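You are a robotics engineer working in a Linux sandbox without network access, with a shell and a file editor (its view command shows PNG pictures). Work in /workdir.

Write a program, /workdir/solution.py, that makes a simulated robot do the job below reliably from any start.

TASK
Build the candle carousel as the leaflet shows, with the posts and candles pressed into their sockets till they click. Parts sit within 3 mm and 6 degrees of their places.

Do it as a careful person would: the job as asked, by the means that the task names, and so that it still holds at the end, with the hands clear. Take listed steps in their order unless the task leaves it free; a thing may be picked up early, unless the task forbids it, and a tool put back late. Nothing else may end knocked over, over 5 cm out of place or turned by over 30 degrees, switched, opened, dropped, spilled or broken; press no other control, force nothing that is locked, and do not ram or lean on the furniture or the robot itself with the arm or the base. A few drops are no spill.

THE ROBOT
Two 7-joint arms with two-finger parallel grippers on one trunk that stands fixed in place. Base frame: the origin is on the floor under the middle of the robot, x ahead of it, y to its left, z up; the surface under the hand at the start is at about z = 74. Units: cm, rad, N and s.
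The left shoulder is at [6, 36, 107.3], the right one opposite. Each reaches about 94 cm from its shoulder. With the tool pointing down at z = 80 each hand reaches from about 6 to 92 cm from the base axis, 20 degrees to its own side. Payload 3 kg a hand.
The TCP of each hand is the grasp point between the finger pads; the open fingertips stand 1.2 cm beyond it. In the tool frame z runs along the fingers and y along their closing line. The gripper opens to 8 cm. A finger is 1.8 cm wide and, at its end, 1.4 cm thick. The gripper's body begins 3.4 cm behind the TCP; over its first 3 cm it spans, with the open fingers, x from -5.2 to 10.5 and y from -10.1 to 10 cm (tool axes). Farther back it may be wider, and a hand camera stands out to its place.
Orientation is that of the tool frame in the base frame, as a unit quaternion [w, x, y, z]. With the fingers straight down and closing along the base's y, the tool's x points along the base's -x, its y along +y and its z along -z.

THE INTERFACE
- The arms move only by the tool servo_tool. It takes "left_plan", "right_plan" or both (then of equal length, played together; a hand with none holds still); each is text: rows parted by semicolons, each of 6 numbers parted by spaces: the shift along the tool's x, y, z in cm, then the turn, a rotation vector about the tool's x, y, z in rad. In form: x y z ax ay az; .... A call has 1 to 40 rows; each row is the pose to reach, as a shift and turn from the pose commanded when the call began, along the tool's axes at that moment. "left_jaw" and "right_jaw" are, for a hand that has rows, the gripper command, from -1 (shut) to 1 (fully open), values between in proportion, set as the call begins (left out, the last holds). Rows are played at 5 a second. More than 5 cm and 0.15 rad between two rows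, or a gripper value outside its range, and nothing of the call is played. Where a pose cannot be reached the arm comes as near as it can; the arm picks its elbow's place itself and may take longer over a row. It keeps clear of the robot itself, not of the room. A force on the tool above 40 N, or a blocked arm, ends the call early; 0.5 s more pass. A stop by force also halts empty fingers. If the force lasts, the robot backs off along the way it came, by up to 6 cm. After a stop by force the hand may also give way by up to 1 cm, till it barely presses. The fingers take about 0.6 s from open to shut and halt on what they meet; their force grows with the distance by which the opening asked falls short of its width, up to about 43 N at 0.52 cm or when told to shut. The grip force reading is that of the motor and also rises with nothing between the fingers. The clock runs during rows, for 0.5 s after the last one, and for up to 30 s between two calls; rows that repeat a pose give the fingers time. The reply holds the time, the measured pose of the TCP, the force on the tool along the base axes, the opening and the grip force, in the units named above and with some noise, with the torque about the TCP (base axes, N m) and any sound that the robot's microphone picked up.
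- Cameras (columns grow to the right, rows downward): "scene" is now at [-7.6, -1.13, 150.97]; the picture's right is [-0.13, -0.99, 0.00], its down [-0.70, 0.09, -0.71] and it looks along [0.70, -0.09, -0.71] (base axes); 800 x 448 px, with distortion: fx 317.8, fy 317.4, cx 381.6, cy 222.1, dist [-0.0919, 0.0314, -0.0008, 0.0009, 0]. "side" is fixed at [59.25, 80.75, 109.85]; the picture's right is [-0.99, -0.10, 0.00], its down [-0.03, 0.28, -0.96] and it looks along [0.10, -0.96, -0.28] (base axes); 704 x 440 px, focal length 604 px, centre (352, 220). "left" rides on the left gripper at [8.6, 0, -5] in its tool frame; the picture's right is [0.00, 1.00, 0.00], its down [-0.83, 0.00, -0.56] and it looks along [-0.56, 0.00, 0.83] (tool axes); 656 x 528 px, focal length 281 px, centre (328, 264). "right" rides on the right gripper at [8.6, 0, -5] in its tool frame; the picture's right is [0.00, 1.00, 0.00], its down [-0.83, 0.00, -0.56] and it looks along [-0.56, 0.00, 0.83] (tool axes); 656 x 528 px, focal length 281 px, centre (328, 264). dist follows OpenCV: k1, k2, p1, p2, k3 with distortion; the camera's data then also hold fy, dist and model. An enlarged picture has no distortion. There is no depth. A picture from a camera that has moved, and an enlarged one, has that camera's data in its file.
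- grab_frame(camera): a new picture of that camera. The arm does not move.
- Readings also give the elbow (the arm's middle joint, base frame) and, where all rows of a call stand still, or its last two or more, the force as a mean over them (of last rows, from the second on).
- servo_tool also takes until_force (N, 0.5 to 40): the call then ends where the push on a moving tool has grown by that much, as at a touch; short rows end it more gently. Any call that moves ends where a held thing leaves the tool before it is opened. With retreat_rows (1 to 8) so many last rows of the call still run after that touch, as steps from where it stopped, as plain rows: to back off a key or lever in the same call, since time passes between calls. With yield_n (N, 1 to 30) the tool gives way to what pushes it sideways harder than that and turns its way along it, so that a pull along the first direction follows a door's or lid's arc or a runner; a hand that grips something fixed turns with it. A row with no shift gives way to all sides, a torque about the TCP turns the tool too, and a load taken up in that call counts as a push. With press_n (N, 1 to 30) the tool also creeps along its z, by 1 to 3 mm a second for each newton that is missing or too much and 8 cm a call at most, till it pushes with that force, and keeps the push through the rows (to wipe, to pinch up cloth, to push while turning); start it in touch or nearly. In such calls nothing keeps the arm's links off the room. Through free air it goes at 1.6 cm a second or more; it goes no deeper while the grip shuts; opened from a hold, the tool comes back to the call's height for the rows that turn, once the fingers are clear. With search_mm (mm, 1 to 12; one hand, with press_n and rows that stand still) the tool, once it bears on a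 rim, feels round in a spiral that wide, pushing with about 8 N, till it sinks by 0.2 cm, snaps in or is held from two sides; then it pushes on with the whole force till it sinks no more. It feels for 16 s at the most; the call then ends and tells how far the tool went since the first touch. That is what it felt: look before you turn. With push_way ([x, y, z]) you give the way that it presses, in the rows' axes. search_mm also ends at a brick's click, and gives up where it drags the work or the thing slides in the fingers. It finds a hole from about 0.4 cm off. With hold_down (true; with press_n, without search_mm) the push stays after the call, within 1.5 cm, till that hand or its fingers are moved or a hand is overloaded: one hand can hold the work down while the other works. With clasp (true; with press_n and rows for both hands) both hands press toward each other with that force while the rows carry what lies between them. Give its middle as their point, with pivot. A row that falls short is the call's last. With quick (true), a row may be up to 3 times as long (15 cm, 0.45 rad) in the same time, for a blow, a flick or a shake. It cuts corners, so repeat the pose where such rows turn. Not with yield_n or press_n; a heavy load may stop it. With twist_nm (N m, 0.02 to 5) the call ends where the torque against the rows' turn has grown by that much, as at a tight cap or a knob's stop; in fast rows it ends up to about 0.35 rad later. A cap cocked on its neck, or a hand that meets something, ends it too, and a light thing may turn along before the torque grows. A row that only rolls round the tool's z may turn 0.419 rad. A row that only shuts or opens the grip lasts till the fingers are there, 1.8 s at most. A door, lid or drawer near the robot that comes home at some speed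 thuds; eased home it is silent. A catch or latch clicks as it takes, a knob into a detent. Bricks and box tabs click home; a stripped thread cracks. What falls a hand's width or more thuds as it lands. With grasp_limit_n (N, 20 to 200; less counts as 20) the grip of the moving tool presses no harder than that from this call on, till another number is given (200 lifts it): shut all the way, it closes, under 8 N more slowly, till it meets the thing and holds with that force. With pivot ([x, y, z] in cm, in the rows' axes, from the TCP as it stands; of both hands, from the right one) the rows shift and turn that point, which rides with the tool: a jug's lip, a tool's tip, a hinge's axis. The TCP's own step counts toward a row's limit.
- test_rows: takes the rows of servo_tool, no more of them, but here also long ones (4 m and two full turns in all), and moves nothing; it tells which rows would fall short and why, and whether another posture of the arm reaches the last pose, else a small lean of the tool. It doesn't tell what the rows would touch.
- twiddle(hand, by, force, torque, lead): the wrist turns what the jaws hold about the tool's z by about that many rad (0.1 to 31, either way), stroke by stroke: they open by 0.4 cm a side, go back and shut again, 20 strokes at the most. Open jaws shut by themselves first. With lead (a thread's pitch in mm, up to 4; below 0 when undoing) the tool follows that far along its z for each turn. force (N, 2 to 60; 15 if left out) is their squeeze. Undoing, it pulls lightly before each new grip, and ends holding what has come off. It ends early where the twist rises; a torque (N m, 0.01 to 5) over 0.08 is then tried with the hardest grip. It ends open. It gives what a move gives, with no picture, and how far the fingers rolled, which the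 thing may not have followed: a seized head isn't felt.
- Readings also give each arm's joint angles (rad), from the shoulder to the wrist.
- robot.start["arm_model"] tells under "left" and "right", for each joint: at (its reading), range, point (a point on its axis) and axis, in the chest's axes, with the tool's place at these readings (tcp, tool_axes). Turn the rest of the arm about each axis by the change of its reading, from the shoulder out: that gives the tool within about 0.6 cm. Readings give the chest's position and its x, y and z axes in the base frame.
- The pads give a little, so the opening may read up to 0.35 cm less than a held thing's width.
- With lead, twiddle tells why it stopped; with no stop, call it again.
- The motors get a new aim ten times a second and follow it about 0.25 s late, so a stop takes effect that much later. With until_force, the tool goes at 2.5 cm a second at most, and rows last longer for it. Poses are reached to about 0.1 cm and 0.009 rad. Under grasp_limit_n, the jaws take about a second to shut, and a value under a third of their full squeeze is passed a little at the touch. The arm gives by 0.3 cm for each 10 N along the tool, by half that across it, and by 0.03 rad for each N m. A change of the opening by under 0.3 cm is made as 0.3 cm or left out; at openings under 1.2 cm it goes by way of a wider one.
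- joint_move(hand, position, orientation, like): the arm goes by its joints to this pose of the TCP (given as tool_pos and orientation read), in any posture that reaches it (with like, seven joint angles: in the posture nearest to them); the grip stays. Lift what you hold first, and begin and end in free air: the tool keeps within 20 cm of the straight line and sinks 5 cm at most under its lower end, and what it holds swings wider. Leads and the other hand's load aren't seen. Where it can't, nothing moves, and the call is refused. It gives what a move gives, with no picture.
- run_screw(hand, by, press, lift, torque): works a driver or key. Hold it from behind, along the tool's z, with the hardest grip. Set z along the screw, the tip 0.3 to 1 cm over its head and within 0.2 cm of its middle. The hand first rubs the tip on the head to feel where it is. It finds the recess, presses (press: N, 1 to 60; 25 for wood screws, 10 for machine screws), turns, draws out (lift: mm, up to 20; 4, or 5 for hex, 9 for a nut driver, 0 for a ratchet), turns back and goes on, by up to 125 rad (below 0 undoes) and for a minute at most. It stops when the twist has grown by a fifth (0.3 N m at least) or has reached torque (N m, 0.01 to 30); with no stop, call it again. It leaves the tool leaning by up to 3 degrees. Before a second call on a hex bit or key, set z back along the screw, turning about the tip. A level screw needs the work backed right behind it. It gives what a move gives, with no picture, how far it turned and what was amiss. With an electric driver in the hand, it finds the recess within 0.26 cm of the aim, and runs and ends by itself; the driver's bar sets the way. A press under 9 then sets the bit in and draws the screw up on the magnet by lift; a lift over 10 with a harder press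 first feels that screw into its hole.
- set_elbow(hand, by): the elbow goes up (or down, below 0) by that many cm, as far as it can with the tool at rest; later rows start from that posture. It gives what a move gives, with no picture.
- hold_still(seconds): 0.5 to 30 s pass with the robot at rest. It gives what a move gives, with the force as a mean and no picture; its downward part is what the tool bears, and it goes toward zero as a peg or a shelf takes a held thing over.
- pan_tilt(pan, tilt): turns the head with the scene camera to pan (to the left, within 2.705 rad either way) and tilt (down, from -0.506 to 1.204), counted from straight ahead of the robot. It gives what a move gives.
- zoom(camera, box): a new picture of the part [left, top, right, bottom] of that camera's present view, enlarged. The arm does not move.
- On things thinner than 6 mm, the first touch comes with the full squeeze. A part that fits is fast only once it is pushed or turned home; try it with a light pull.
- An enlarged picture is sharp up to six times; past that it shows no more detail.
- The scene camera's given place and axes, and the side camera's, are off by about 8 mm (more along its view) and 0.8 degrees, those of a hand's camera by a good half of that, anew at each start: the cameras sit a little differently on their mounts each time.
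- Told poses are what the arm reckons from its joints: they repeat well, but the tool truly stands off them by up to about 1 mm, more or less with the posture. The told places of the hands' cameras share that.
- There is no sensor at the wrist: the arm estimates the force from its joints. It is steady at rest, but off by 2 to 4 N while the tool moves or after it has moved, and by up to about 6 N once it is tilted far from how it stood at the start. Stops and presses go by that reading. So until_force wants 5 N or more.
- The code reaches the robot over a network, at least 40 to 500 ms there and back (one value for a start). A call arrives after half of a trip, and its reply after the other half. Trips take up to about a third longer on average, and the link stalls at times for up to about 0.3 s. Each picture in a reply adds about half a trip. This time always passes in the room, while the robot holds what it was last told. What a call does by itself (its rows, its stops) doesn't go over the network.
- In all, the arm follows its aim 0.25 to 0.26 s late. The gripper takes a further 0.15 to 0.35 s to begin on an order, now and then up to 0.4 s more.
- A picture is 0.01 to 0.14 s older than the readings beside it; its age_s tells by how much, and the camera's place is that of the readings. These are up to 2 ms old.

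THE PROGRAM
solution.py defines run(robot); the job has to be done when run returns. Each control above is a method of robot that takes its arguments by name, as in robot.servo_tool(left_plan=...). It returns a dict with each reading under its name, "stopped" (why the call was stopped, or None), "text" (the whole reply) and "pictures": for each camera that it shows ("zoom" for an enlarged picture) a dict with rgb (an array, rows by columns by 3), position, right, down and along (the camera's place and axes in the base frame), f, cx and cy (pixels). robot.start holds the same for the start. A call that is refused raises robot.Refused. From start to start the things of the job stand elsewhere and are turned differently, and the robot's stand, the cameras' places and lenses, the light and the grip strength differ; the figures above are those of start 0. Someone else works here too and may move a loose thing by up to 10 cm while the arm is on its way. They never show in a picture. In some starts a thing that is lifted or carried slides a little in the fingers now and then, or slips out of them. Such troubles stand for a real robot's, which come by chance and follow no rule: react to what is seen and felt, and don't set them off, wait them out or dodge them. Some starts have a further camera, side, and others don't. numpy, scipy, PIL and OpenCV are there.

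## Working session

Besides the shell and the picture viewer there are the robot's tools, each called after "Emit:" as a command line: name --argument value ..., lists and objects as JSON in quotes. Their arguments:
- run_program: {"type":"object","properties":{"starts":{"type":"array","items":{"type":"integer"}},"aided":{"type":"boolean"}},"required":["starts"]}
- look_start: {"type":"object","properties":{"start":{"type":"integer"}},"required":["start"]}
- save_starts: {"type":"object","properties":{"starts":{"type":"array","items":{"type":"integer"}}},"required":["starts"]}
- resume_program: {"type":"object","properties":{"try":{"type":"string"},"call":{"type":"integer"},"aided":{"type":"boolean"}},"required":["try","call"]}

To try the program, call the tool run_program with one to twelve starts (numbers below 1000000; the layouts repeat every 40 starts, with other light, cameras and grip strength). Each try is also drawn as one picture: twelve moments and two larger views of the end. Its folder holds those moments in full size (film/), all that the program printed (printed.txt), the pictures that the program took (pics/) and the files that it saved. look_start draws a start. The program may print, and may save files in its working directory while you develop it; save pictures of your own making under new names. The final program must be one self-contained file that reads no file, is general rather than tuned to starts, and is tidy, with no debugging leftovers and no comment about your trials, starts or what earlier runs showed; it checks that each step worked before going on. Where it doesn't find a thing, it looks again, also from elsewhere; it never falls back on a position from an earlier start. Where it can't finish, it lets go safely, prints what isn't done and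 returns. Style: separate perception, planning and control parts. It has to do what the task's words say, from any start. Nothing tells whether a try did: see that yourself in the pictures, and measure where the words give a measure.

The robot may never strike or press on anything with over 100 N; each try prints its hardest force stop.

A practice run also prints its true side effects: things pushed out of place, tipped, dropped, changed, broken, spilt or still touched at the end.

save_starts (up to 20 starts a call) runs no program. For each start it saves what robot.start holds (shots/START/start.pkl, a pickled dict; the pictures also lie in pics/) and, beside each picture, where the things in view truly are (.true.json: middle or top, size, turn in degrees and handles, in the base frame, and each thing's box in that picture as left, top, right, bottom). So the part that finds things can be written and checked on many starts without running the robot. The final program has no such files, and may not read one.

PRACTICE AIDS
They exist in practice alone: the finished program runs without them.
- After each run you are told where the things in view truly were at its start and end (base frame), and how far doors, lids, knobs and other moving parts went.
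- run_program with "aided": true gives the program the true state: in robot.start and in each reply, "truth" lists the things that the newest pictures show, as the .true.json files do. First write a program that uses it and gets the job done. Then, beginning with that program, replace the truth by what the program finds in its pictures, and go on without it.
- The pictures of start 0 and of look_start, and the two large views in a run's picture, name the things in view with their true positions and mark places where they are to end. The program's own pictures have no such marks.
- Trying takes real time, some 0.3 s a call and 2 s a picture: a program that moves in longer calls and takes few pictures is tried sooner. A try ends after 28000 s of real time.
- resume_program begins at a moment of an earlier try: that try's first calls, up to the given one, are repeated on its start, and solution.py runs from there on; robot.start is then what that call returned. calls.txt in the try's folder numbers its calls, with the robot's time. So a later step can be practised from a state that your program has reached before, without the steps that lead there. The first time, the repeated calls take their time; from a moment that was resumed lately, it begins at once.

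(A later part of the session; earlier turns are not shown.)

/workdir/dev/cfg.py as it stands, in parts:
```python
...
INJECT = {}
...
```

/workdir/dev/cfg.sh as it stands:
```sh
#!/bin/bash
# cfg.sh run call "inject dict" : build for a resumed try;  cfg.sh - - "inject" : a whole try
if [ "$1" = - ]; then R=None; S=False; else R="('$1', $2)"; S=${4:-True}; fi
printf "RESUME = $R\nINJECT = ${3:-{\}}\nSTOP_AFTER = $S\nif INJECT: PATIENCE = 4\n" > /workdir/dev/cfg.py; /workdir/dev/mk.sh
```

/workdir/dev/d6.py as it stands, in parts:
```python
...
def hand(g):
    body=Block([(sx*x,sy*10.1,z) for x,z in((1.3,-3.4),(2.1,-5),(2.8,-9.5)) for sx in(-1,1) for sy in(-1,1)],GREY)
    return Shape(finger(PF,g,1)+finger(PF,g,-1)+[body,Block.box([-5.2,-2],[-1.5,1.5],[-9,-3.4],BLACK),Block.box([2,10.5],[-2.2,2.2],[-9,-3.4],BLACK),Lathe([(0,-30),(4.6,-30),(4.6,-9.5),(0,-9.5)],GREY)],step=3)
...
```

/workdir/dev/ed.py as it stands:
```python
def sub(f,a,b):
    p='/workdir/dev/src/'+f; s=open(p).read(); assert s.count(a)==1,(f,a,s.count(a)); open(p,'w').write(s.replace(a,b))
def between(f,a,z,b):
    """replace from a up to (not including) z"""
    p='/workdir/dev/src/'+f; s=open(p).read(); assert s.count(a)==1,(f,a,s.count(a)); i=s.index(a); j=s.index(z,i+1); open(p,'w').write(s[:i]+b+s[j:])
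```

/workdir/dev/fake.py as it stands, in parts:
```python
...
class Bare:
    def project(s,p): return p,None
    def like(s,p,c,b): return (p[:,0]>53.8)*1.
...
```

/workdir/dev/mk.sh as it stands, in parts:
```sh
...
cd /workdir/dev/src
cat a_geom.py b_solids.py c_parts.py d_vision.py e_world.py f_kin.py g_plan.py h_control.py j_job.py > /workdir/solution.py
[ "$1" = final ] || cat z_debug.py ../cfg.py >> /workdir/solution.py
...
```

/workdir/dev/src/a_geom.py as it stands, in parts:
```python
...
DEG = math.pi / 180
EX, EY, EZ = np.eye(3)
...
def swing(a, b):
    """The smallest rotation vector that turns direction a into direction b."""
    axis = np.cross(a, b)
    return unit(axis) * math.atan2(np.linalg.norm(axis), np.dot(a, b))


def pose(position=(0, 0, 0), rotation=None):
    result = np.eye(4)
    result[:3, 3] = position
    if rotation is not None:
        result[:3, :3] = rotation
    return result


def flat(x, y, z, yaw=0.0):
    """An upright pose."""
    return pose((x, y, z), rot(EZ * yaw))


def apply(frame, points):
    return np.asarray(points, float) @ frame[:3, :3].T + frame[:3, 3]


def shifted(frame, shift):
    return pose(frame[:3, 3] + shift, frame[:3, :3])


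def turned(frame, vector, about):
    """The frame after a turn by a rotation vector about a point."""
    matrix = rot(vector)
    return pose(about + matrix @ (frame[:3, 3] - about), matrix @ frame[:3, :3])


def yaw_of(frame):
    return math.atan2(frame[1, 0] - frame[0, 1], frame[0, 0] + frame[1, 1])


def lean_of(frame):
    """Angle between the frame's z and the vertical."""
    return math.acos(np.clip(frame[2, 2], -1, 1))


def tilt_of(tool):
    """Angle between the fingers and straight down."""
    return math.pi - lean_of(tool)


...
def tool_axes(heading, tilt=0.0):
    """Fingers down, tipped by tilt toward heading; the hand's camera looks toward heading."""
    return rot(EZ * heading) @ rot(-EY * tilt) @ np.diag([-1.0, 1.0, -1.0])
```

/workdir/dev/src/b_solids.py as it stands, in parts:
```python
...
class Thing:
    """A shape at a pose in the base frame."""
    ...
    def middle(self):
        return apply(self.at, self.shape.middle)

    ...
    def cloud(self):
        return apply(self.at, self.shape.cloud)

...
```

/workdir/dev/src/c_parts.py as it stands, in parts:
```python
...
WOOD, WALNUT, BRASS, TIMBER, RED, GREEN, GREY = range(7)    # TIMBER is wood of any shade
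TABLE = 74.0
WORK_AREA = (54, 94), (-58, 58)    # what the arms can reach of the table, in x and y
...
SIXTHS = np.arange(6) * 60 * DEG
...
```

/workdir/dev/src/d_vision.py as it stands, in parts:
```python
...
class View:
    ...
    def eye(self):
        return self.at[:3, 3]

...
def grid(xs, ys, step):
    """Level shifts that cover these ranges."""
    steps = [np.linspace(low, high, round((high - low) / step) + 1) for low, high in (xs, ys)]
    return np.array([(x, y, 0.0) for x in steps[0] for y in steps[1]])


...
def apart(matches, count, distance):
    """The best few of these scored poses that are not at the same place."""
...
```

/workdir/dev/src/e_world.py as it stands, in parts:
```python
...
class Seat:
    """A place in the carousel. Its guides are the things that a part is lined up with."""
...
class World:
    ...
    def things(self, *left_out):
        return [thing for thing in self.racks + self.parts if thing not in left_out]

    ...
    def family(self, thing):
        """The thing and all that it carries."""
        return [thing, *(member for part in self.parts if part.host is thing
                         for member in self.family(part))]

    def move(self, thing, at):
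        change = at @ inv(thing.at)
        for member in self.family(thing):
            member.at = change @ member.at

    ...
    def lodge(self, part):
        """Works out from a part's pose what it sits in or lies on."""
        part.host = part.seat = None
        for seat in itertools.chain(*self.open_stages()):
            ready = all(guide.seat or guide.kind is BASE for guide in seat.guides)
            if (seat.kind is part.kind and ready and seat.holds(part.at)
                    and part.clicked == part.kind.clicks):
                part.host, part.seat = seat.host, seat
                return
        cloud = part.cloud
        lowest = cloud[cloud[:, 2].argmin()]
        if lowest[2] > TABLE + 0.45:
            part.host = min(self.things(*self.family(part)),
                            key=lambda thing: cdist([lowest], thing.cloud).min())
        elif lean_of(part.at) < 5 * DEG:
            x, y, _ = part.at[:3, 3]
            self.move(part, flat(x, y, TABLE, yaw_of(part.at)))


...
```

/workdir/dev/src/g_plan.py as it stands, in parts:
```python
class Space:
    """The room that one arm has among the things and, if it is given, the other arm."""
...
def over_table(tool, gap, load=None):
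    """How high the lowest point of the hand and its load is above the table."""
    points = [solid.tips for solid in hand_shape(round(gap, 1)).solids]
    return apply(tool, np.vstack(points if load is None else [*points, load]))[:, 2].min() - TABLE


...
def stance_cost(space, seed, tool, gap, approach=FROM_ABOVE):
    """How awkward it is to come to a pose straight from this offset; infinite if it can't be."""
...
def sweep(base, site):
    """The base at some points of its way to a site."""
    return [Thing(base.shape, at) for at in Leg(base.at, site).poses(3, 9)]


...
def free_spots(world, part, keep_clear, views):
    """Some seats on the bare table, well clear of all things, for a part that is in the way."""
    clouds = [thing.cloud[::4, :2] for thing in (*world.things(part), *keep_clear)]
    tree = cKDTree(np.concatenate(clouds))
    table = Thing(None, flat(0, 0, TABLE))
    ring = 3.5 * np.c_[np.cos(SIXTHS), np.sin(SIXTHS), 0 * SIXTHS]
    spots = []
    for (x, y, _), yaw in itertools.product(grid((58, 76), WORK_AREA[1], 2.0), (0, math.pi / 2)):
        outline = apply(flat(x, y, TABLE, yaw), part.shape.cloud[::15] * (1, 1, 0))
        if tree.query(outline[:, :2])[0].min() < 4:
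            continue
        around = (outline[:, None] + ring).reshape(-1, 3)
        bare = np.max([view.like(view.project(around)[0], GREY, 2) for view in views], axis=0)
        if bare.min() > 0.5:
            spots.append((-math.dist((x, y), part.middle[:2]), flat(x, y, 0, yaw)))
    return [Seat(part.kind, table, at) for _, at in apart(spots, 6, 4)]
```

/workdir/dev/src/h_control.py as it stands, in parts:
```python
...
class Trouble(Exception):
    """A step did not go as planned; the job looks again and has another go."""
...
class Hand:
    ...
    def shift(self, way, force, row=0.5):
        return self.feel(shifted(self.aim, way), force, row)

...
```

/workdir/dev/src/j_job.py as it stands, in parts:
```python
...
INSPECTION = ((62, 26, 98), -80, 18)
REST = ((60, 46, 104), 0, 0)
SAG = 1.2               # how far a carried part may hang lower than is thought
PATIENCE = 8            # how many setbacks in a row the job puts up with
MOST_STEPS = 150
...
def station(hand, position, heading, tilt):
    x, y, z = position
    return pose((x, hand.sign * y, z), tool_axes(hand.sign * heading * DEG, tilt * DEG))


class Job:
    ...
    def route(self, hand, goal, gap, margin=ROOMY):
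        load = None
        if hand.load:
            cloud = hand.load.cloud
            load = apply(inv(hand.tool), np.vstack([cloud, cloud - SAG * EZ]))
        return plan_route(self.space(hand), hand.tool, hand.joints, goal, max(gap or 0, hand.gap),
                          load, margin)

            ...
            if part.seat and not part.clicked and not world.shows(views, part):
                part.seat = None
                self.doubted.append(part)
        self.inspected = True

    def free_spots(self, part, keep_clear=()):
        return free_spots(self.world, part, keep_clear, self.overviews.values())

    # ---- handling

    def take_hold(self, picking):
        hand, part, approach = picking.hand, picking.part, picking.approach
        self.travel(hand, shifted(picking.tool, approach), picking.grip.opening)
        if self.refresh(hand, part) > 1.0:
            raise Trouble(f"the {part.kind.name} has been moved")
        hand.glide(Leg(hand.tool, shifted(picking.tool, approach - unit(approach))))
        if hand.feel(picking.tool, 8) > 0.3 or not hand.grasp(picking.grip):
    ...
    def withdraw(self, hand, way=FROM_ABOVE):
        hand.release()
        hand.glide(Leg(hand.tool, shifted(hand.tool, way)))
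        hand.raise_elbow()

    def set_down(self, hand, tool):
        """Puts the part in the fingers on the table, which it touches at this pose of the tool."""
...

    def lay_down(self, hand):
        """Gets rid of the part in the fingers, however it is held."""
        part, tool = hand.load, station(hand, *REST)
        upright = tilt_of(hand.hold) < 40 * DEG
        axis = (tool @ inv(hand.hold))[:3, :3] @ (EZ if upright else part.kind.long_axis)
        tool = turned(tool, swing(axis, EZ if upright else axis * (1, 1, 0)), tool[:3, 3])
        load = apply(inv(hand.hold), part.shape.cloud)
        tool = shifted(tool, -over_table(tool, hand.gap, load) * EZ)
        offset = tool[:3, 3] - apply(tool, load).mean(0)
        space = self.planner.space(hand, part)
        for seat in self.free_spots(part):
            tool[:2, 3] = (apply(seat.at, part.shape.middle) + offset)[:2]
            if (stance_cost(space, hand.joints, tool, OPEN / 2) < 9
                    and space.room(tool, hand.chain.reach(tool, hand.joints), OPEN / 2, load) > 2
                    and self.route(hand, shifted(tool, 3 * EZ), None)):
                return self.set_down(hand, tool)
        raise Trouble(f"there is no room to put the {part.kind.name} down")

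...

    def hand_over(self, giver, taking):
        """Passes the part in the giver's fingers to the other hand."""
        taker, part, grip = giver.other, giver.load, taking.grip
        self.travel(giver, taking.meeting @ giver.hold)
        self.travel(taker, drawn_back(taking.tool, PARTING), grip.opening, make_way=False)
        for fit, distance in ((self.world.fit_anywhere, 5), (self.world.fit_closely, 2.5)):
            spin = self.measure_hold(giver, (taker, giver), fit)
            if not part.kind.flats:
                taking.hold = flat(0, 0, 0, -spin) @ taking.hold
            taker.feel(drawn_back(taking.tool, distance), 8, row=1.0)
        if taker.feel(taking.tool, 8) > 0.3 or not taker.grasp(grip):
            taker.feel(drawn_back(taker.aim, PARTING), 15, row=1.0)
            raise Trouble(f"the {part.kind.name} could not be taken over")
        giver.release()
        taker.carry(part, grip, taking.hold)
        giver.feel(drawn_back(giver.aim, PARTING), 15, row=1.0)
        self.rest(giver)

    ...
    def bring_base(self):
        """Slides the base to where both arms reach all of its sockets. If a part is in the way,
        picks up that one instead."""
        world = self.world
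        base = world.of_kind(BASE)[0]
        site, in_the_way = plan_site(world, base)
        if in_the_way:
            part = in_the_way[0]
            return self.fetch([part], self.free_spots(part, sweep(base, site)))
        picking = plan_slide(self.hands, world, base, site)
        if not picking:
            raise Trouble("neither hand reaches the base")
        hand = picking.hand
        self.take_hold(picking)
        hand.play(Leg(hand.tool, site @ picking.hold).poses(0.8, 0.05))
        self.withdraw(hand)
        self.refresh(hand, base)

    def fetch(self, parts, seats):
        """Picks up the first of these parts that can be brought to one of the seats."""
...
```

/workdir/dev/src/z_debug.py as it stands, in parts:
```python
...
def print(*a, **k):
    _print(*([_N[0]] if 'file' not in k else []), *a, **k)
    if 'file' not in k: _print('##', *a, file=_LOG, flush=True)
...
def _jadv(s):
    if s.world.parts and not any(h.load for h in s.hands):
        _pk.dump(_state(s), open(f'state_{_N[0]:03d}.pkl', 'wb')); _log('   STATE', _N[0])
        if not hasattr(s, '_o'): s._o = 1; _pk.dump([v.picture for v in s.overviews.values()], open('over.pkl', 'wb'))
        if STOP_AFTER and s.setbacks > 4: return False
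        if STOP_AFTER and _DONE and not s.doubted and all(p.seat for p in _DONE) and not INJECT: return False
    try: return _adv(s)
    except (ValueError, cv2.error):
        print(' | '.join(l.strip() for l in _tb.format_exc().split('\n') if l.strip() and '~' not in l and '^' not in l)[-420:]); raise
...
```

View /workdir/runs/031_start80/film.png

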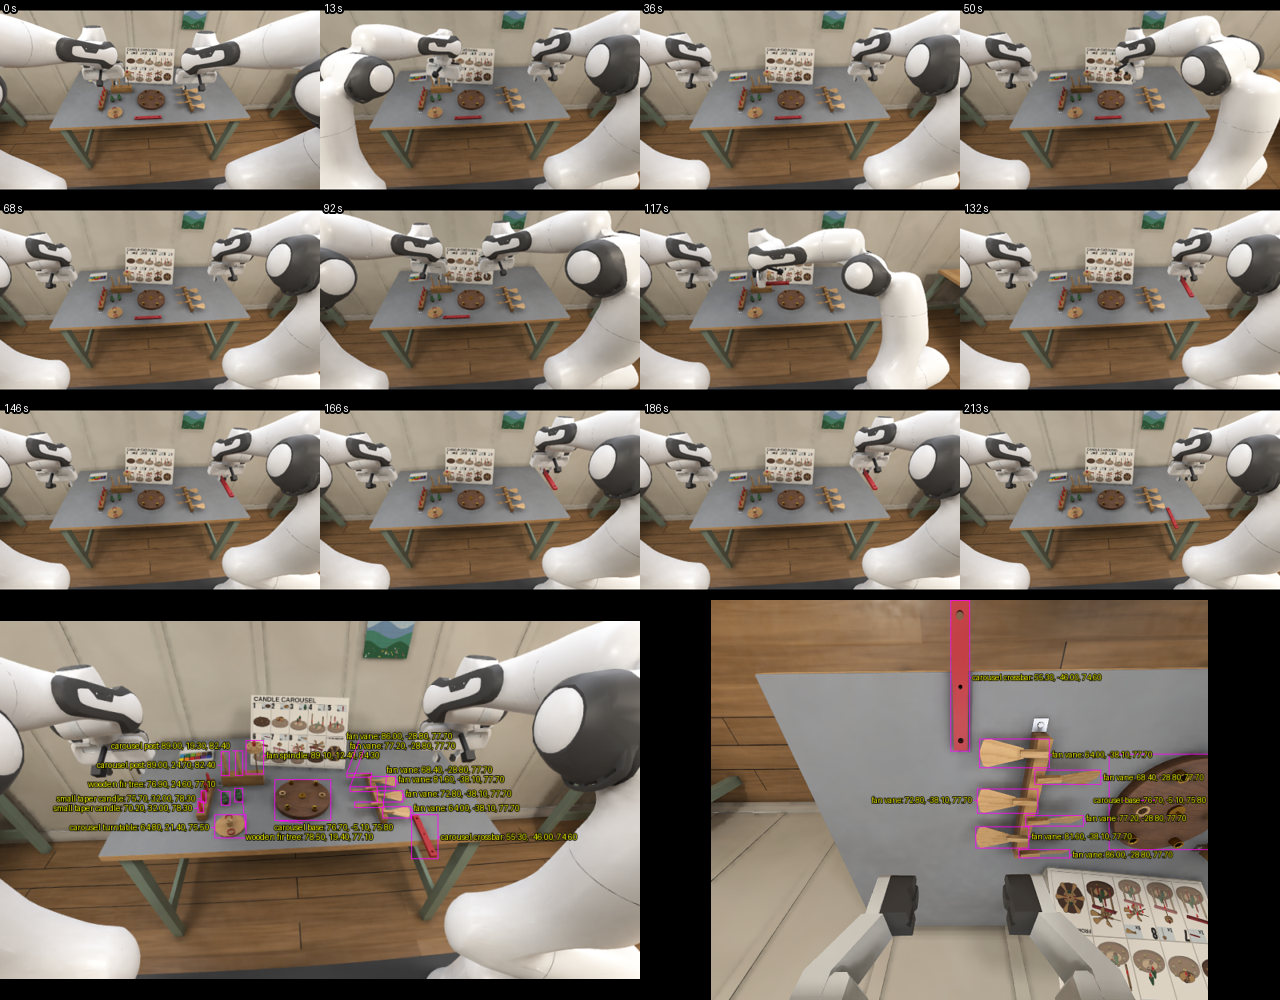

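```bash
cd /workdir/runs/031_start80; grep -n -A40 "^35 " log.txt | grep -v TRUE | cut -c1-150 | head -40; ls fit_03* state*; cat /workdir/dev/off.py
```

```text
44:35 t=None grab_ left take_stock
45-36 t=None grab_ right take_stock
46-   FIT take_stock [('base', 0.87, [76.75, -5.05, 75.83], 82.5, 0.0)] moves [array([ 0.05, -0.06,  0.  ,  0.  ,  0.  ,  0.03])]
48-   FIT take_stock [('turntable', 0.76, [64.78, 21.55, 75.49], 102.6, 0.0)] moves [array([ 0.02, -0.06,  0.01,  0.  , -0.  , -0.16])]
50-   FIT take_stock [('turntable', 0.76, [64.78, 21.55, 75.5], 102.6, 0.0)] moves [array([-0.  , -0.  ,  0.01,  0.  , -0.  , -0.01])]
52-   FIT take_stock [('turntable', 0.76, [64.78, 21.55, 75.51], 102.6, 0.0)] moves [array([-0.  , -0.  ,  0.01,  0.  , -0.  ,  0.  ])]
54-   FIT take_stock [('tree', 0.87, [78.53, 19.54, 77.06], 0.0, 0.0)] moves [array([-0.03, -0.05, -0.01,  0.  , -0.  ,  0.  ])]
56-   FIT take_stock [('tree', 0.87, [76.82, 24.7, 77.07], -3.4, 0.0)] moves [array([-0.06, -0.1 , -0.  ,  0.  , -0.  ,  0.  ])]
58-37 t=None zoom left search<take_stock
59-38 t=None zoom right search<take_stock
60-   FIT fit_resting [('crossbar', 0.24, [59.43, 6.04, 75.05], -87.6, 90.0)] moves [array([-0.13,  0.32, -0.05, -0.  ,  0.  ,  2.42])]
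62-   FIT fit_resting [('crossbar', 0.24, [59.46, 6.29, 75.05], -87.3, 90.0)] moves [array([ 0.04,  0.25, -0.01, -0.  , -0.  ,  0.37])]
64-   FIT fit_resting [('crossbar', 0.76, [59.54, 6.18, 74.65], 89.3, 0.0)] moves [array([-0.36,  0.29,  0.05, -0.  , -0.  , -2.27])]
66-   FIT fit_resting [('crossbar', 0.76, [59.53, 6.18, 74.69], 89.3, 0.0)] moves [array([-0.01,  0.  ,  0.03, -0.  , -0.  , -0.  ])]
68-   FIT fit_along [('crossbar', 0.59, [59.42, 6.16, 76.04], 90.9, 67.5)] moves [array([-0.02,  0.27, -0.06, -2.3 , 22.63,  0.02])]
70-   FIT fit_along [('crossbar', 0.61, [59.47, 6.15, 75.72], 92.0, 66.5)] moves [array([ 0.05, -0.  , -0.32, -2.29,  1.11, -0.4 ])]
72-   FIT fit_along [('crossbar', 0.63, [59.7, 6.03, 74.13], 90.2, 61.4)] moves [array([  0.16,   0.04,  -0.77,  -2.21, -13.92,   0.95])]
74-   FIT fit_along [('crossbar', 0.63, [59.7, 5.96, 74.13], 89.8, 61.7)] moves [array([ 0.01, -0.07,  0.  ,  0.77, -0.29,  0.11])]
76-   FIT fit_along [('crossbar', 0.86, [59.59, 6.06, 74.79], 89.4, 6.2)] moves [array([ 0.1 ,  0.18, -1.37,  1.13, -6.11,  1.1 ])]
78-   FIT fit_along [('crossbar', 0.9, [59.6, 6.15, 74.72], 89.3, 5.8)] moves [array([ 0.01,  0.09, -0.06, -1.41,  0.29, -0.19])]
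80-   FIT fit_along [('crossbar', 0.66, [59.67, 6.06, 74.57], 88.9, 46.8)] moves [array([ 0.05,  0.08, -0.34, -0.68,  4.22,  0.86])]
82-   FIT fit_along [('crossbar', 0.66, [59.67, 6.06, 74.53], 88.9, 46.8)] moves [array([ 0.  , -0.01, -0.04, -0.04, -0.02, -0.  ])]
84-   STATE 38
fit_032.jpg
fit_032.pkl
fit_036.jpg
fit_036.pkl
fit_038.jpg
fit_038.pkl
state_030.pkl
state_032.pkl
state_038.pkl
import sys,pickle,glob,time,json
for _f in ('a_geom','b_solids','c_parts','d_vision','e_world','f_kin','g_plan','h_control','j_job'): exec(compile(open(f'/workdir/dev/src/{_f}.py').read(),_f+'.py','exec'))
np.set_printoptions(suppress=True,precision=2,linewidth=200)
KINDS={k.name:k for k in(BASE,TURNTABLE,TREE,POST,CANDLE,CROSSBAR,SPINDLE,VANE)}
def draw(v,things,blockers=(),sc=1,label=''):
    im=cv2.resize(np.clip(v.rgb,0,255).astype(np.uint8)[...,::-1].copy(),None,fx=sc,fy=sc,interpolation=cv2.INTER_CUBIC if sc>=1 else cv2.INTER_AREA)
    for t in things:
        e,o=visible_edges(v,t,[*things,*blockers],most=3000)
        for (x,y),k in zip(v.project(e.point)[0],o): cv2.circle(im,(int(((x+.5)*sc-.5)*16),int(((y+.5)*sc-.5)*16)),12,(255,255,0) if k else (255,0,0),-1,cv2.LINE_AA,4)
    cv2.putText(im,label,(4,14),0,.5,(0,255,255),1)
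    return im
def sheet(ims,out='/workdir/view/a.png',nc=3):
    h=max(i.shape[0] for i in ims); w=max(i.shape[1] for i in ims); nc=min(nc,len(ims))
    M=np.zeros((h*((len(ims)+nc-1)//nc),w*nc,3),np.uint8)
    for k,i in enumerate(ims): M[k//nc*h:k//nc*h+i.shape[0],k%nc*w:k%nc*w+i.shape[1]]=i
    cv2.imwrite(out,M)
def loadfit(run,n):
    d=pickle.load(open(f'/workdir/runs/{run}/fit_{n:03d}.pkl','rb')); w=World(); al=[]
    for i,(name,at,host) in enumerate(d['world']):
        t=Thing(min(RACKS,key=lambda r:abs(r.shape.bounds[1,0]-(8.5 if at[0,3]>85 else 13 if at[1,3]<0 else 10.5))).shape,at) if name=='rack' else Part(KINDS[name],at); al.append(t); (w.racks if name=='rack' else w.parts).append(t)
    for t,(name,at,host) in zip(al,d['world']):
        if host is not None: t.host=al[host]
    V=[]
    for x in d['views']:
        v=View(x['picture'],white=x['white'],blockers=[Thing(hand_shape(round(g,1),camera=bool(i)),at) for i,(at,g) in enumerate(zip(x['hands'],x['gaps']))]); v.at=x['at']; V.append(v)
    return w,V,[al[i] for i in d['things']],d
def loadsurvey(run):
    out=[]
    if run.startswith('006'):
        d=pickle.load(open(f'/workdir/runs/{run}/survey.pkl','rb')); return [[View(p,white=table_colour(View(q[0]))) for p in q] for q in(d[:6],d[6:])]
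    for side in('left','right'):
        fs=[f for f in sorted(glob.glob(f'/workdir/runs/{run}/pics/*_{side}.png')) if '/000_' not in f][:7]
        P=[dict(json.load(open(f[:-3]+'json')),rgb=cv2.imread(f)[...,::-1]) for f in fs]
        w=table_colour(View(P[0])); out.append([View(p,white=w) for p in P[1:]])
    return out
```

View /workdir/runs/031_start80/fit_038.jpg

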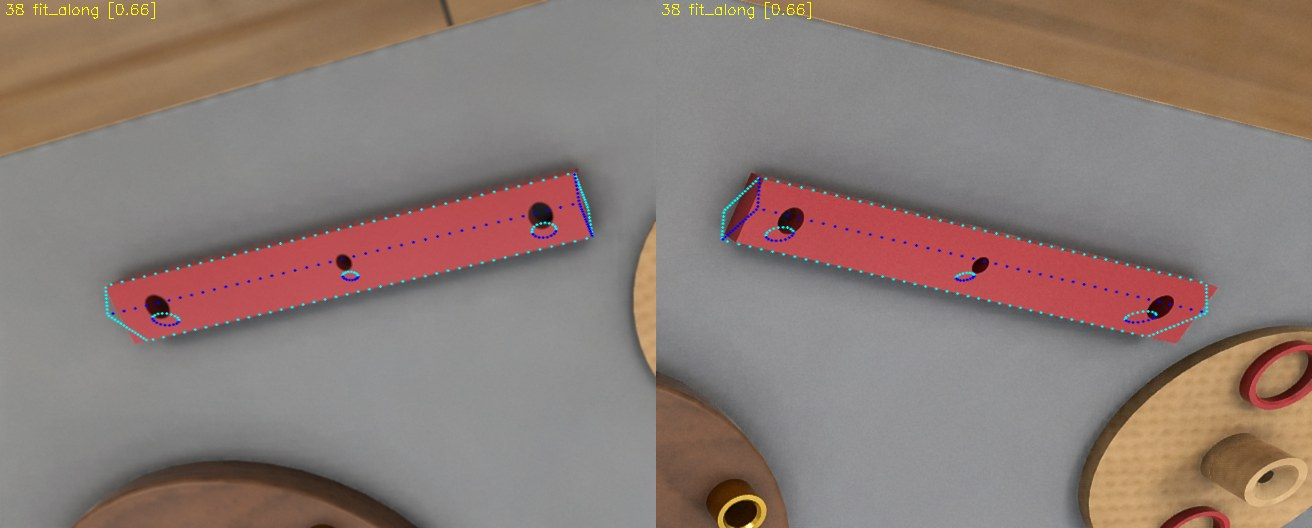

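```bash
cd /workdir/dev; cat src/d_vision.py
```

```text
# ======================================================================================
# Perception
# ======================================================================================

def ramp(value, low, high):
    return np.clip((value - low) / (high - low), 0, 1)


def likeness(rgb):
    """For white-balanced pixels, how much each looks like each of the colours, from 0 to 1."""
    logs = np.log(np.maximum(rgb, 0) + 4)
    red, blue = logs[..., 0] - logs[..., 1], logs[..., 2] - logs[..., 1]
    warm = ramp(red, 0.0, 0.1) * ramp(-red, -0.65, -0.5)
    walnut = ramp(red + 0.45 * blue, 0.11, 0.18) * ramp(-rgb[..., 1], -125, -100)
    like = {
        WOOD: warm * ramp(-blue, 0.13, 0.23) * (1 - walnut) * ramp(blue, -1.0, -0.75),
        WALNUT: warm * ramp(red, 0.12, 0.2) * walnut,
        BRASS: warm * ramp(-blue, 0.4, 0.65),
        TIMBER: warm * ramp(-blue, 0.13, 0.23),
        RED: ramp(red, 0.45, 0.7),
        GREEN: ramp(-red, 0.12, 0.28) * ramp(-blue, 0.0, 0.15),
        GREY: ramp(-np.hypot(red, blue), -0.2, -0.12),
    }
    return np.stack([like[colour] for colour in sorted(like)], -1).astype(np.float32)


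class View:
    """An undistorted, white-balanced picture and the pose of its camera."""

    def __init__(self, picture, fix=np.eye(4), white=128.0, blockers=()):
        self.blockers = list(blockers)    # the hands, as they stood when it was taken
        axes = np.c_[picture["right"], picture["down"], picture["along"]]
        self.at = pose(picture["position"], Rotation.from_matrix(axes).as_matrix()) @ fix
        self.focal = float(picture["f"])
        self.centre = np.array([picture["cx"], picture["cy"]]) - 0.5
        self.rgb = (picture["rgb"] * (128 / np.asarray(white))).astype(np.float32)
        self.size = np.array(self.rgb.shape[1::-1])
        self.maps = {}

    @property
    def eye(self):
        return self.at[:3, 3]

    def project(self, points):
        """Pixel coordinates and depths."""
        local = (points - self.eye) @ self.at[:3, :3]
        depth = np.maximum(local[..., 2], 0.1)
        return self.centre + self.focal * local[..., :2] / depth[..., None], depth

    def shows(self, pixels, margin=0):
        return ((pixels >= margin) & (pixels <= self.size - 1 - margin)).all(-1)

    def merit(self, points):
        """How well the view shows these points: whole, large and clear of its own fingers."""
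        pixels, depth = self.project(points)
        slope = np.abs(pixels - self.centre) / self.focal
        fingers = (pixels[:, 1] > self.centre[1] + 0.3 * self.focal) & (slope[:, 0] > 0.3)
        return np.mean(self.shows(pixels) & ~fingers) ** 4 * np.mean(self.focal / depth) ** 0.5

    def window(self, points, margin):
        """The box of the picture's own proportions that shows the points with a margin."""
        pixels, depth = self.project(np.atleast_2d(points))
        border = (margin * self.focal / depth)[:, None]
        low = np.clip((pixels - border).min(0), 0, self.size)
        high = np.clip((pixels + border).max(0), 0, self.size)
        half = self.size / 2 * max(((high - low) / self.size).max(), 1 / 6)
        middle = np.clip((low + high) / 2, half, self.size - half)
        return [float(value) for value in (*(middle - half), *(middle + half))]

    def sample(self, pixels):
        """Colours at a two-dimensional array of pixel coordinates."""
        return cv2.remap(self.rgb, pixels.astype(np.float32), None, cv2.INTER_LINEAR,
                         borderMode=cv2.BORDER_REPLICATE)

    def like(self, pixels, colour, blur):
        """How much the picture, blurred by so many pixels, shows the colour at the pixels."""
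        level = max(0, round(2 * math.log2(max(blur, 0.7) / 0.7)))
        if level not in self.maps:
            maps = likeness(cv2.GaussianBlur(self.rgb, (0, 0), 0.6))
            maps = cv2.GaussianBlur(maps, (0, 0), 0.7 * 2 ** (level / 2))
            maps = (255 * maps).round().astype(np.uint8)
            self.maps[level] = np.pad(maps, ((0, 1), (0, 1), (0, 0)))
        cell = np.clip(np.round(pixels), -1, self.size).astype(int)
        return self.maps[level][cell[..., 1], cell[..., 0], colour] / np.float32(255)


def without(view, things):
    """The view with these things painted over in the table's colour."""
    like = likeness(cv2.GaussianBlur(view.rgb, (0, 0), 0.6))
    view = copy.copy(view)
    view.rgb, view.maps = view.rgb.copy(), {}
    for thing in things:
        pixels, depth = view.project(thing.cloud)
        size = 2 * math.ceil(min(0.45 * view.focal / np.median(depth), 40)) + 1
        for colour in set(thing.shape.colours):
            columns, rows = pixels[view.shows(pixels) & (thing.shape.colours == colour)].T
            dots = np.zeros(like.shape[:2], np.uint8)
            dots[rows.astype(int), columns.astype(int)] = 1
            covered = cv2.dilate(dots, np.ones((size, size))) > 0
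            view.rgb[covered & (like[..., colour] > 0.1)] = 128
    return view


def table_colour(view):
    """The colour of the bare table, which fills most of the work area in the view."""
    pixels = view.project(grid(*WORK_AREA, 0.7) + TABLE * EZ)[0]
    colours = view.sample(pixels[view.shows(pixels)][None])[0]
    middle = np.median(colours, axis=0)
    for spread_of_table in (0.3, 0.2, 0.12):
        ratio = np.log((colours + 1) / middle)
        near = np.abs(ratio - 0.6 * ratio.mean(1, keepdims=True)).max(1) < spread_of_table
        middle = np.median(colours[near], axis=0)
    return middle


def some(indices, most):
    """At most so many of the indices, evenly spread."""
    return indices[np.linspace(0, len(indices) - 1, min(most, len(indices))).astype(int)]


def visible_edges(view, thing, blockers=(), most=450):
    """The thing's edges that the view shows, and which of them are outlines rather than creases."""
    edges = thing.shape.edges(apply(inv(thing.at), view.eye)).moved(thing.at)
    way = unit(view.eye - edges.point)
    facing = np.sort([(way * edges.normal_a).sum(1), (way * edges.normal_b).sum(1)], axis=0)
    outline = facing[0] < 0.02
    sharp = (edges.normal_a * edges.normal_b).sum(1) < 0.75
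    usable = (facing[1] > -0.02) & (outline | sharp)
    usable &= np.abs((way * edges.tangent).sum(1)) < 0.97
    chosen = some(np.flatnonzero(usable & view.shows(view.project(edges.point)[0], 4)), most)
    lifted = edges.point + 0.06 * unit(edges.normal_a + edges.normal_b)
    for blocker in dict.fromkeys([thing, *blockers, *view.blockers]):
        chosen = chosen[~blocker.hides(lifted[chosen], view.eye)]
    return edges.take(chosen), outline[chosen]


def across_edges(view, edges):
    """Unit vectors square to each edge and to the line of sight, pointing off the solid."""
    across = unit(np.cross(edges.tangent, view.eye - edges.point))
    outward = (across * (edges.normal_a + edges.normal_b)).sum(1)
    return across * np.where(outward < 0, -1, 1)[:, None]


class Template:
    """Points that a view should show in the colours of some things, and points beside the things
    that it should not."""

    def __init__(self, view, things, margin, blockers=()):
        self.view = view
        self.blur = 0.6 * margin * view.focal / view.project(things[0].middle)[1]
        points, colours, sides = [], [], []
        most = 400 // len(things)
        for thing in things:
            edges, outline = visible_edges(view, thing, [*things, *blockers], most)
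            points.append((edges.point + margin * across_edges(view, edges))[outline])
            colours.append(edges.colour[outline])
            sides.append(np.full(outline.sum(), -1))
            own = thing.shape.colours
            chosen = np.concatenate([some(np.flatnonzero(own == colour), most // 2)
                                     for colour in set(own) - {GREY}])
            cloud = thing.cloud
            for blocker in (*things, *blockers, *view.blockers):
                chosen = chosen[~blocker.hides(cloud[chosen], view.eye)]
            points.append(cloud[chosen])
            colours.append(own[chosen])
            sides.append(np.ones(len(chosen), int))
        self.points, self.colours, sides = map(np.concatenate, (points, colours, sides))
        group = 2 * self.colours + (sides > 0)
        share = np.maximum(np.bincount(group)[group], 12) * len(set(self.colours))
        self.weights = sides / share

    def scores(self, shifts):
        """From -1 to 1, how well the picture shows the things at each of these shifts."""
        pixels = self.view.project(self.points + np.asarray(shifts)[:, None])[0]
        return self.view.like(pixels, self.colours, self.blur) @ self.weights


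def grid(xs, ys, step):
    """Level shifts that cover these ranges."""
    steps = [np.linspace(low, high, round((high - low) / step) + 1) for low, high in (xs, ys)]
    return np.array([(x, y, 0.0) for x in steps[0] for y in steps[1]])


def lattice(axes, span, step):
    """Shifts of up to span either way along each of these directions."""
    steps = np.linspace(-span, span, 2 * round(span / step) + 1)
    return np.array(list(itertools.product(steps, repeat=len(axes)))) @ np.array(axes)


def best_match(views, build, poses, shifts, margin, blockers=()):
    """The score and the pose of the best match among the poses, each tried at all the shifts.

    build(pose) gives the things to look for."""
    scores = np.array([np.mean([Template(view, build(at), margin, blockers).scores(shifts)
                                for view in views], axis=0) for at in poses])
    which, shift = np.unravel_index(scores.argmax(), scores.shape)
    return scores.max(), shifted(poses[which], shifts[shift])


def apart(matches, count, distance):
    """The best few of these scored poses that are not at the same place."""
    chosen = []
    for score, at in sorted(matches, key=lambda match: -match[0]):
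        if len(chosen) < count and all(math.dist(at[:3, 3], other[:3, 3]) > distance
                                       for _, other in chosen):
            chosen.append((score, at))
    return chosen


def all_round(shape, rest, period, step):
    """Poses of a shape that lies as rest does, centred on the origin and turned about it so that
    its ends move by a step. It looks the same after a turn by period; 0 stands for any turn."""
    rest = shifted(rest, -apply(rest, shape.centre) * (1, 1, 0))
    radius = np.linalg.norm(apply(rest, shape.cloud)[:, :2], axis=1).max()
    yaws = np.arange(0, period, min(step / radius, 0.3 * step)) if period else [0.0]
    return [flat(0, 0, 0, yaw) @ rest for yaw in yaws]


def scan(view, shape, rest, period, places, count):
    """The likeliest poses, among these places, of a shape that lies as rest does."""
    poses = all_round(shape, rest, period, 1.6)
    pixels, depth = view.project(places + apply(rest, shape.centre)[2] * EZ)
    places = places[view.like(pixels, shape.colour, np.median(view.focal / depth) * 0.6) > 0.1]
    matches = []
    cells = np.floor(places / 18)
    for cell in np.unique(cells, axis=0):
        inside = places[(cells == cell).all(1)]
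        middle = inside.mean(0)
        for at in poses:
            at = shifted(at, middle)
            scores = Template(view, [Thing(shape, at)], 0.8).scores(inside - middle)
            matches += [(scores[i], shifted(at, inside[i] - middle))
                        for i in scores.argsort()[-12:]]
    return [at for _, at in apart(matches, count, 3)]


def best_views(views, thing):
    cloud = thing.cloud[::20]
    return sorted(views, key=lambda view: -view.merit(cloud))[:4]


def confirm(views, build, at, margin, span=1.2, turn=0.06):
    """The score and the pose of the best match within a span and a turn of a pose, in the views
    that show it best."""
    ranked = best_views(views, build(at)[0])
    poses = [turned(at, yaw * EZ, at[:3, 3]) for yaw in np.arange(-turn, turn + 0.01, 0.06)]
    return best_match(ranked, build, poses, grid((-span, span), (-span, span), 0.4), margin)


def climb(views, kind, at, blockers):
    """Turns and shifts a pose in ever smaller steps, as long as it matches the views better."""
    for step, span in ((0.5, 2.0), (0.3, 0.9), (0.2, 0.4)):
        angle = min(3 * step / kind.shape.radius, 0.3)
        for _ in range(4):
            middle, before = apply(at, kind.shape.middle), at
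            turns = [sign * angle * axis for axis in at[:3, :3].T[:3 if kind.folds else 2]
                     for sign in SIGNS]
            poses = [at, *(turned(at, turn, middle) for turn in turns)]
            score, at = best_match(views, kind.things, poses, lattice(np.eye(3), span, step),
                                   step, blockers)
            if np.allclose(at[:3, :3], before[:3, :3]):
                break
    return score, at


class Freedom:
    """Six unknowns of a fit: a shift and a turn that move things or views together.

    Each rider comes with the frame that the unknowns are counted in. The sigmas tell how far
    each unknown is expected to be from zero."""

    def __init__(self, sigmas, *riders):
        self.sigmas = np.maximum(sigmas, 1e-5)
        self.riders = {rider: inv(rider.at) @ frame for rider, frame in riders}
        self.total = np.eye(4)

    @property
    def value(self):
        return np.r_[self.total[:3, 3], rotvec(self.total)]

    def step(self, change):
        motion = pose(change[:3], rot(change[3:]))
        self.total = self.total @ motion
        for rider, offset in self.riders.items():
            rider.at = rider.at @ offset @ motion @ inv(offset)

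    def effect(self, rider, points, gradient):
        """How the unknowns change the measurements that have these gradients at these points."""
        if rider not in self.riders:
            return np.zeros((len(points), 6))
        frame = rider.at @ self.riders[rider]
        moment = np.cross(points - frame[:3, 3], gradient)
        return np.hstack([gradient @ frame[:3, :3], moment @ frame[:3, :3]])


class EdgeSearch:
    """The colour steps found along short lines across the edges of one thing in one view."""

    def __init__(self, view, thing, blockers, reach):
        self.view, self.thing = view, thing
        edges, self.outline = visible_edges(view, thing, blockers)
        self.count = len(edges.point)
        if not self.count:
            return
        self.points = edges.point
        self.pixels, depth = view.project(edges.point)
        self.scale = float(np.median(view.focal / depth))
        along = unit(view.project(edges.point + 0.01 * edges.tangent)[0] - self.pixels)
        self.across = along[:, ::-1] * [1, -1]
        outward = view.project(edges.point + 0.01 * across_edges(view, edges))[0] - self.pixels
        self.across *= np.where((outward * self.across).sum(1) < 0, -1, 1)[:, None]
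        inward = -((self.pixels - view.centre) * self.across).sum(1) / view.focal
        self.gradient = (np.c_[self.across, inward] @ view.at[:3, :3].T
                         * (view.focal / depth)[:, None])
        self.noise = math.hypot(0.45, 0.012 * self.scale)
        self._find_steps(along, edges.colour, int(np.clip(reach * self.scale, 4, 70)))

    def _find_steps(self, along, colour, reach):
        offsets = np.arange(-reach - 3, reach + 4)
        lines = self.pixels[:, None] + offsets[:, None] * self.across[:, None]
        profile = sum(self.view.sample(lines + 1.3 * k * along[:, None]) for k in (-1, 0, 1)) / 3
        profile = cv2.GaussianBlur(profile, (5, 1), 0.8)
        slope = np.gradient(profile, axis=1)
        level = cv2.blur(profile.mean(2), (7, 1)) + 20
        strength = np.hypot(slope.mean(2), 2.5 * slope.std(2)) / level
        before, middle, after = strength[:, 2:-4], strength[:, 3:-3], strength[:, 4:-2]
        like = likeness(profile)
        like[..., :RED] += 0.5 * like[..., :RED].max(-1, keepdims=True)
        like[..., BRASS] = np.maximum(like[..., BRASS], 0.5 * like[..., RED])    # it mirrors
        like = np.minimum(like[np.arange(self.count), :, colour], 1)
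        inside, outside = like[:, :-6], like[:, 6:]
        fitting = np.where(self.outline[:, None], (0.1 + 0.9 * inside) * (1 - 0.6 * outside),
                           0.1 + 0.4 * np.maximum(inside, outside))
        peak = (middle > before) & (middle >= after) & self.view.shows(lines[:, 3:-3], 2)
        self.weights = peak * fitting * middle ** 2 / (middle ** 2 + 0.035 ** 2)
        bend = np.minimum(before + after - 2 * middle, -1e-9)
        self.places = offsets[3:-3] + np.clip(0.5 * (before - after) / bend, -0.5, 0.5)

    def pull(self, expected, width):
        """Where the steps near the expected offsets lie, and how sure each of them is."""
        near = self.weights * np.exp(-0.5 * ((self.places - expected[:, None]) / width) ** 2)
        total = near.sum(1) + 1e-9
        return (near * self.places).sum(1) / total, total ** 2 / (total ** 2 + 0.12 ** 2)

    def support(self):
        """The share of the outline that has a step right where it should."""
        if not self.count or not self.outline.any():
            return 0.0
        return float(self.pull(np.zeros(self.count), 2 * self.noise)[1][self.outline].mean())


def fit_edges(views, things, freedoms, blockers=(), reach=0.5):
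    """Moves the freedoms' riders till the things' edges lie on the pictures' colour steps.

    Returns the searches of the last round."""
    prior = np.concatenate([freedom.sigmas for freedom in freedoms]) ** -2
    for span in (reach, max(reach / 2.5, 0.1), 0.1, 0):
        searches = [EdgeSearch(view, thing, [*things, *blockers], span)
                    for view in views for thing in things]
        searches = [search for search in searches if search.count >= 6]
        if not span or not searches:
            break
        jacobians = [np.hstack([f.effect(s.thing, s.points, s.gradient)
                                - f.effect(s.view, s.points, s.gradient) for f in freedoms])
                     for s in searches]
        so_far = np.concatenate([freedom.value for freedom in freedoms])
        change = np.zeros(len(prior))
        for share in np.repeat(0.5 * 0.62 ** np.arange(5), 2):
            normal, right = np.diag(prior), -prior * so_far
            for search, jacobian in zip(searches, jacobians):
                width = max(share * span * search.scale, 1.6 * search.noise)
                target, sure = search.pull(jacobian @ change, width)
                weight = sure * min(1, 40 / search.count) / (search.noise ** 2 + (width / 4) ** 2)
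                normal += jacobian.T @ (weight[:, None] * jacobian)
                right += jacobian.T @ (weight * target)
            change = np.linalg.solve(normal, right)
        for freedom, part in zip(freedoms, change.reshape(-1, 6)):
            freedom.step(part)
    return searches
```

```bash
cd /workdir/dev; python3 - <<'E'
from ed import *
sub('e_world.py','''        elif lean_of(part.at) < 5 * DEG:
            x, y, _ = part.at[:3, 3]
            self.move(part, flat(x, y, TABLE, yaw_of(part.at)))
''','''            return
        upright = flat(*part.at[:2, 3], TABLE, yaw_of(part.at))
        if np.abs(apply(upright, part.shape.cloud) - cloud).max() < 0.7:
            self.move(part, upright)
''')
between('g_plan.py','def free_spots(','\n\n\n' if False else '    return [Seat(part.kind, table, at)','''def free_spots(world, part, rests, keep_clear, views):
    """The nearest few poses on the bare table, well clear of all things, for a part that lies as
    one of the rests does."""
    clouds = [thing.cloud[::4, :2] for thing in (*world.things(part), *keep_clear)]
    tree = cKDTree(np.concatenate(clouds))
    ring = 3.5 * np.c_[np.cos(SIXTHS), np.sin(SIXTHS), 0 * SIXTHS]
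    spots = []
    for place, rest in itertools.product(grid((58, 76), WORK_AREA[1], 2.0), rests):
        at = shifted(rest, place - apply(rest, part.shape.middle) * (1, 1, 0))
        outline = apply(at, part.shape.cloud[::15]) * (1, 1, 0) + TABLE * EZ
        if tree.query(outline[:, :2])[0].min() < 4:
            continue
        around = (outline[:, None] + ring).reshape(-1, 3)
        bare = np.max([view.like(view.project(around)[0], GREY, 2) for view in views], axis=0)
        if bare.min() > 0.5:
            spots.append((-math.dist(place[:2], part.middle[:2]), at))
''')
sub('g_plan.py','''    return [Seat(part.kind, table, at) for _, at in apart(spots, 6, 4)]
''','''    return [at for _, at in apart(spots, 6, 4)]


def plan_laying(hand, world, views):
    """The tool's pose at which the part in its fingers, however it is held, touches the table at
    a free spot; None if there is no such pose."""
    part, space = hand.load, Space(hand.chain, world.things(*world.family(hand.load)))
    load, upright = apply(inv(hand.hold), part.shape.cloud), tilt_of(hand.hold) < 40 * DEG
    for heading in np.array([0, -90, -45, 45, 90]) * hand.sign * DEG:
        tool = pose(rotation=tool_axes(heading))
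        axis = (tool @ inv(hand.hold))[:3, :3] @ (EZ if upright else part.kind.long_axis)
        tool = turned(tool, swing(axis, EZ if upright else axis * (1, 1, 0)), np.zeros(3))
        tool = shifted(tool, (0.3 - over_table(tool, hand.grip.opening, load)) * EZ)
        for at in free_spots(world, part, [tool @ inv(hand.hold)], (), views):
            goal = at @ hand.hold
            if stance_cost(space, hand.joints, goal, hand.grip.opening) < 6:
                yield goal
''')
sub('g_plan.py','''    """The tool's pose at which the part in its fingers, however it is held, touches the table at
    a free spot; None if there is no such pose."""''','''    """Poses of the tool at which the part in its fingers, however it is held, is about to touch
    the table at a free spot."""''')
sub('g_plan.py','def plan_laying(','def layings(')
between('j_job.py','    def free_spots(self','    # ---- handling','')
between('j_job.py','    def lay_down(self','    def hand_over(','''    def lay_down(self, hand):
        """Gets rid of the part in the fingers, however it is held."""
        for tool in layings(hand, self.world, self.overviews.values()):
            if self.route(hand, shifted(tool, 3 * EZ), None):
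                return self.set_down(hand, tool)
        raise Trouble(f"there is no room to put the {hand.load.kind.name} down")

    def let_go(self, hand):
        """Lowers the part in the fingers beside the work till it touches, and opens them."""
        self.rest(hand)
        hand.shift((station(hand, *LAST_RESORT)[:3, 3] - hand.load.middle) * (1, 1, 0), 7, row=1.0)
        hand.shift((TABLE - hand.load.cloud[:, 2].min() - 1) * EZ, 7)
        self.withdraw(hand)

''')
sub('j_job.py','''REST = ((60, 46, 104), 0, 0)
''','''REST = ((60, 46, 104), 0, 0)
LAST_RESORT = ((66, 50, 104), 0, 0)    # over a bare bit of the table, well away from its edges
''')
sub('j_job.py','''            part = in_the_way[0]
            return self.fetch([part], self.free_spots(part, sweep(base, site)))
''','''            part, table = in_the_way[0], Thing(None, np.eye(4))
            spots = free_spots(world, part, [flat(0, 0, TABLE, yaw) for yaw in (0, math.pi / 2)],
                               sweep(base, site), self.overviews.values())
            return self.fetch([part], [Seat(part.kind, table, at) for at in spots])
''')
E
cat >> src/z_debug.py <<'E'

_rf = Job.refresh
def _refresh(s, hand, part):
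    import sys
    if (sys._getframe(1).f_code.co_name == 'take_hold' and part.stands_free and not getattr(part, '_moved', 0) and _RNG.random() < INJECT.get('moved', 0)):
        part._moved = 1; a = _RNG.uniform(0, 6.28); d = _RNG.uniform(2, 10) * np.array([math.cos(a), math.sin(a), 0])
        s.world.move(part, shifted(turned(part.at, _RNG.uniform(-.5, .5) * EZ, part.middle), d)); print('INJECT moved', part.kind.name, np.round(d, 1))
    return _rf(s, hand, part)
Job.refresh = _refresh
E
sed -i 's/        if STOP_AFTER and s.setbacks > 4: return False/        if INJECT.get("until") and len(s.world.open_stages()) <= INJECT["until"]: return False\n&/' src/z_debug.py
./cfg.sh - - "{'moved':.8,'until':5}"; grep -n "free_spots" src/*.py fake.py; timeout 500 python3 fake.py 0 1 2>&1 | tail -5
```

```text
2802 /workdir/solution.py
src/g_plan.py:440:def free_spots(world, part, rests, keep_clear, views):
src/g_plan.py:469:        for at in free_spots(world, part, [tool @ inv(hand.hold)], (), views):
src/j_job.py:330:            spots = free_spots(world, part, [flat(0, 0, TABLE, yaw) for yaw in (0, math.pi / 2)],
the crossbar slipped out of the fingers
0 calls 7 rows 53 minslack 0.43 swivel 0.28 worst (0.4, 'crossbar') site [76.7 -5.1] 0s
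the crossbar slipped out of the fingers
1 calls 7 rows 55 minslack 0.09 swivel 0.30 worst (0.03, 'crossbar') site [76.5 -7.5] 0s
```

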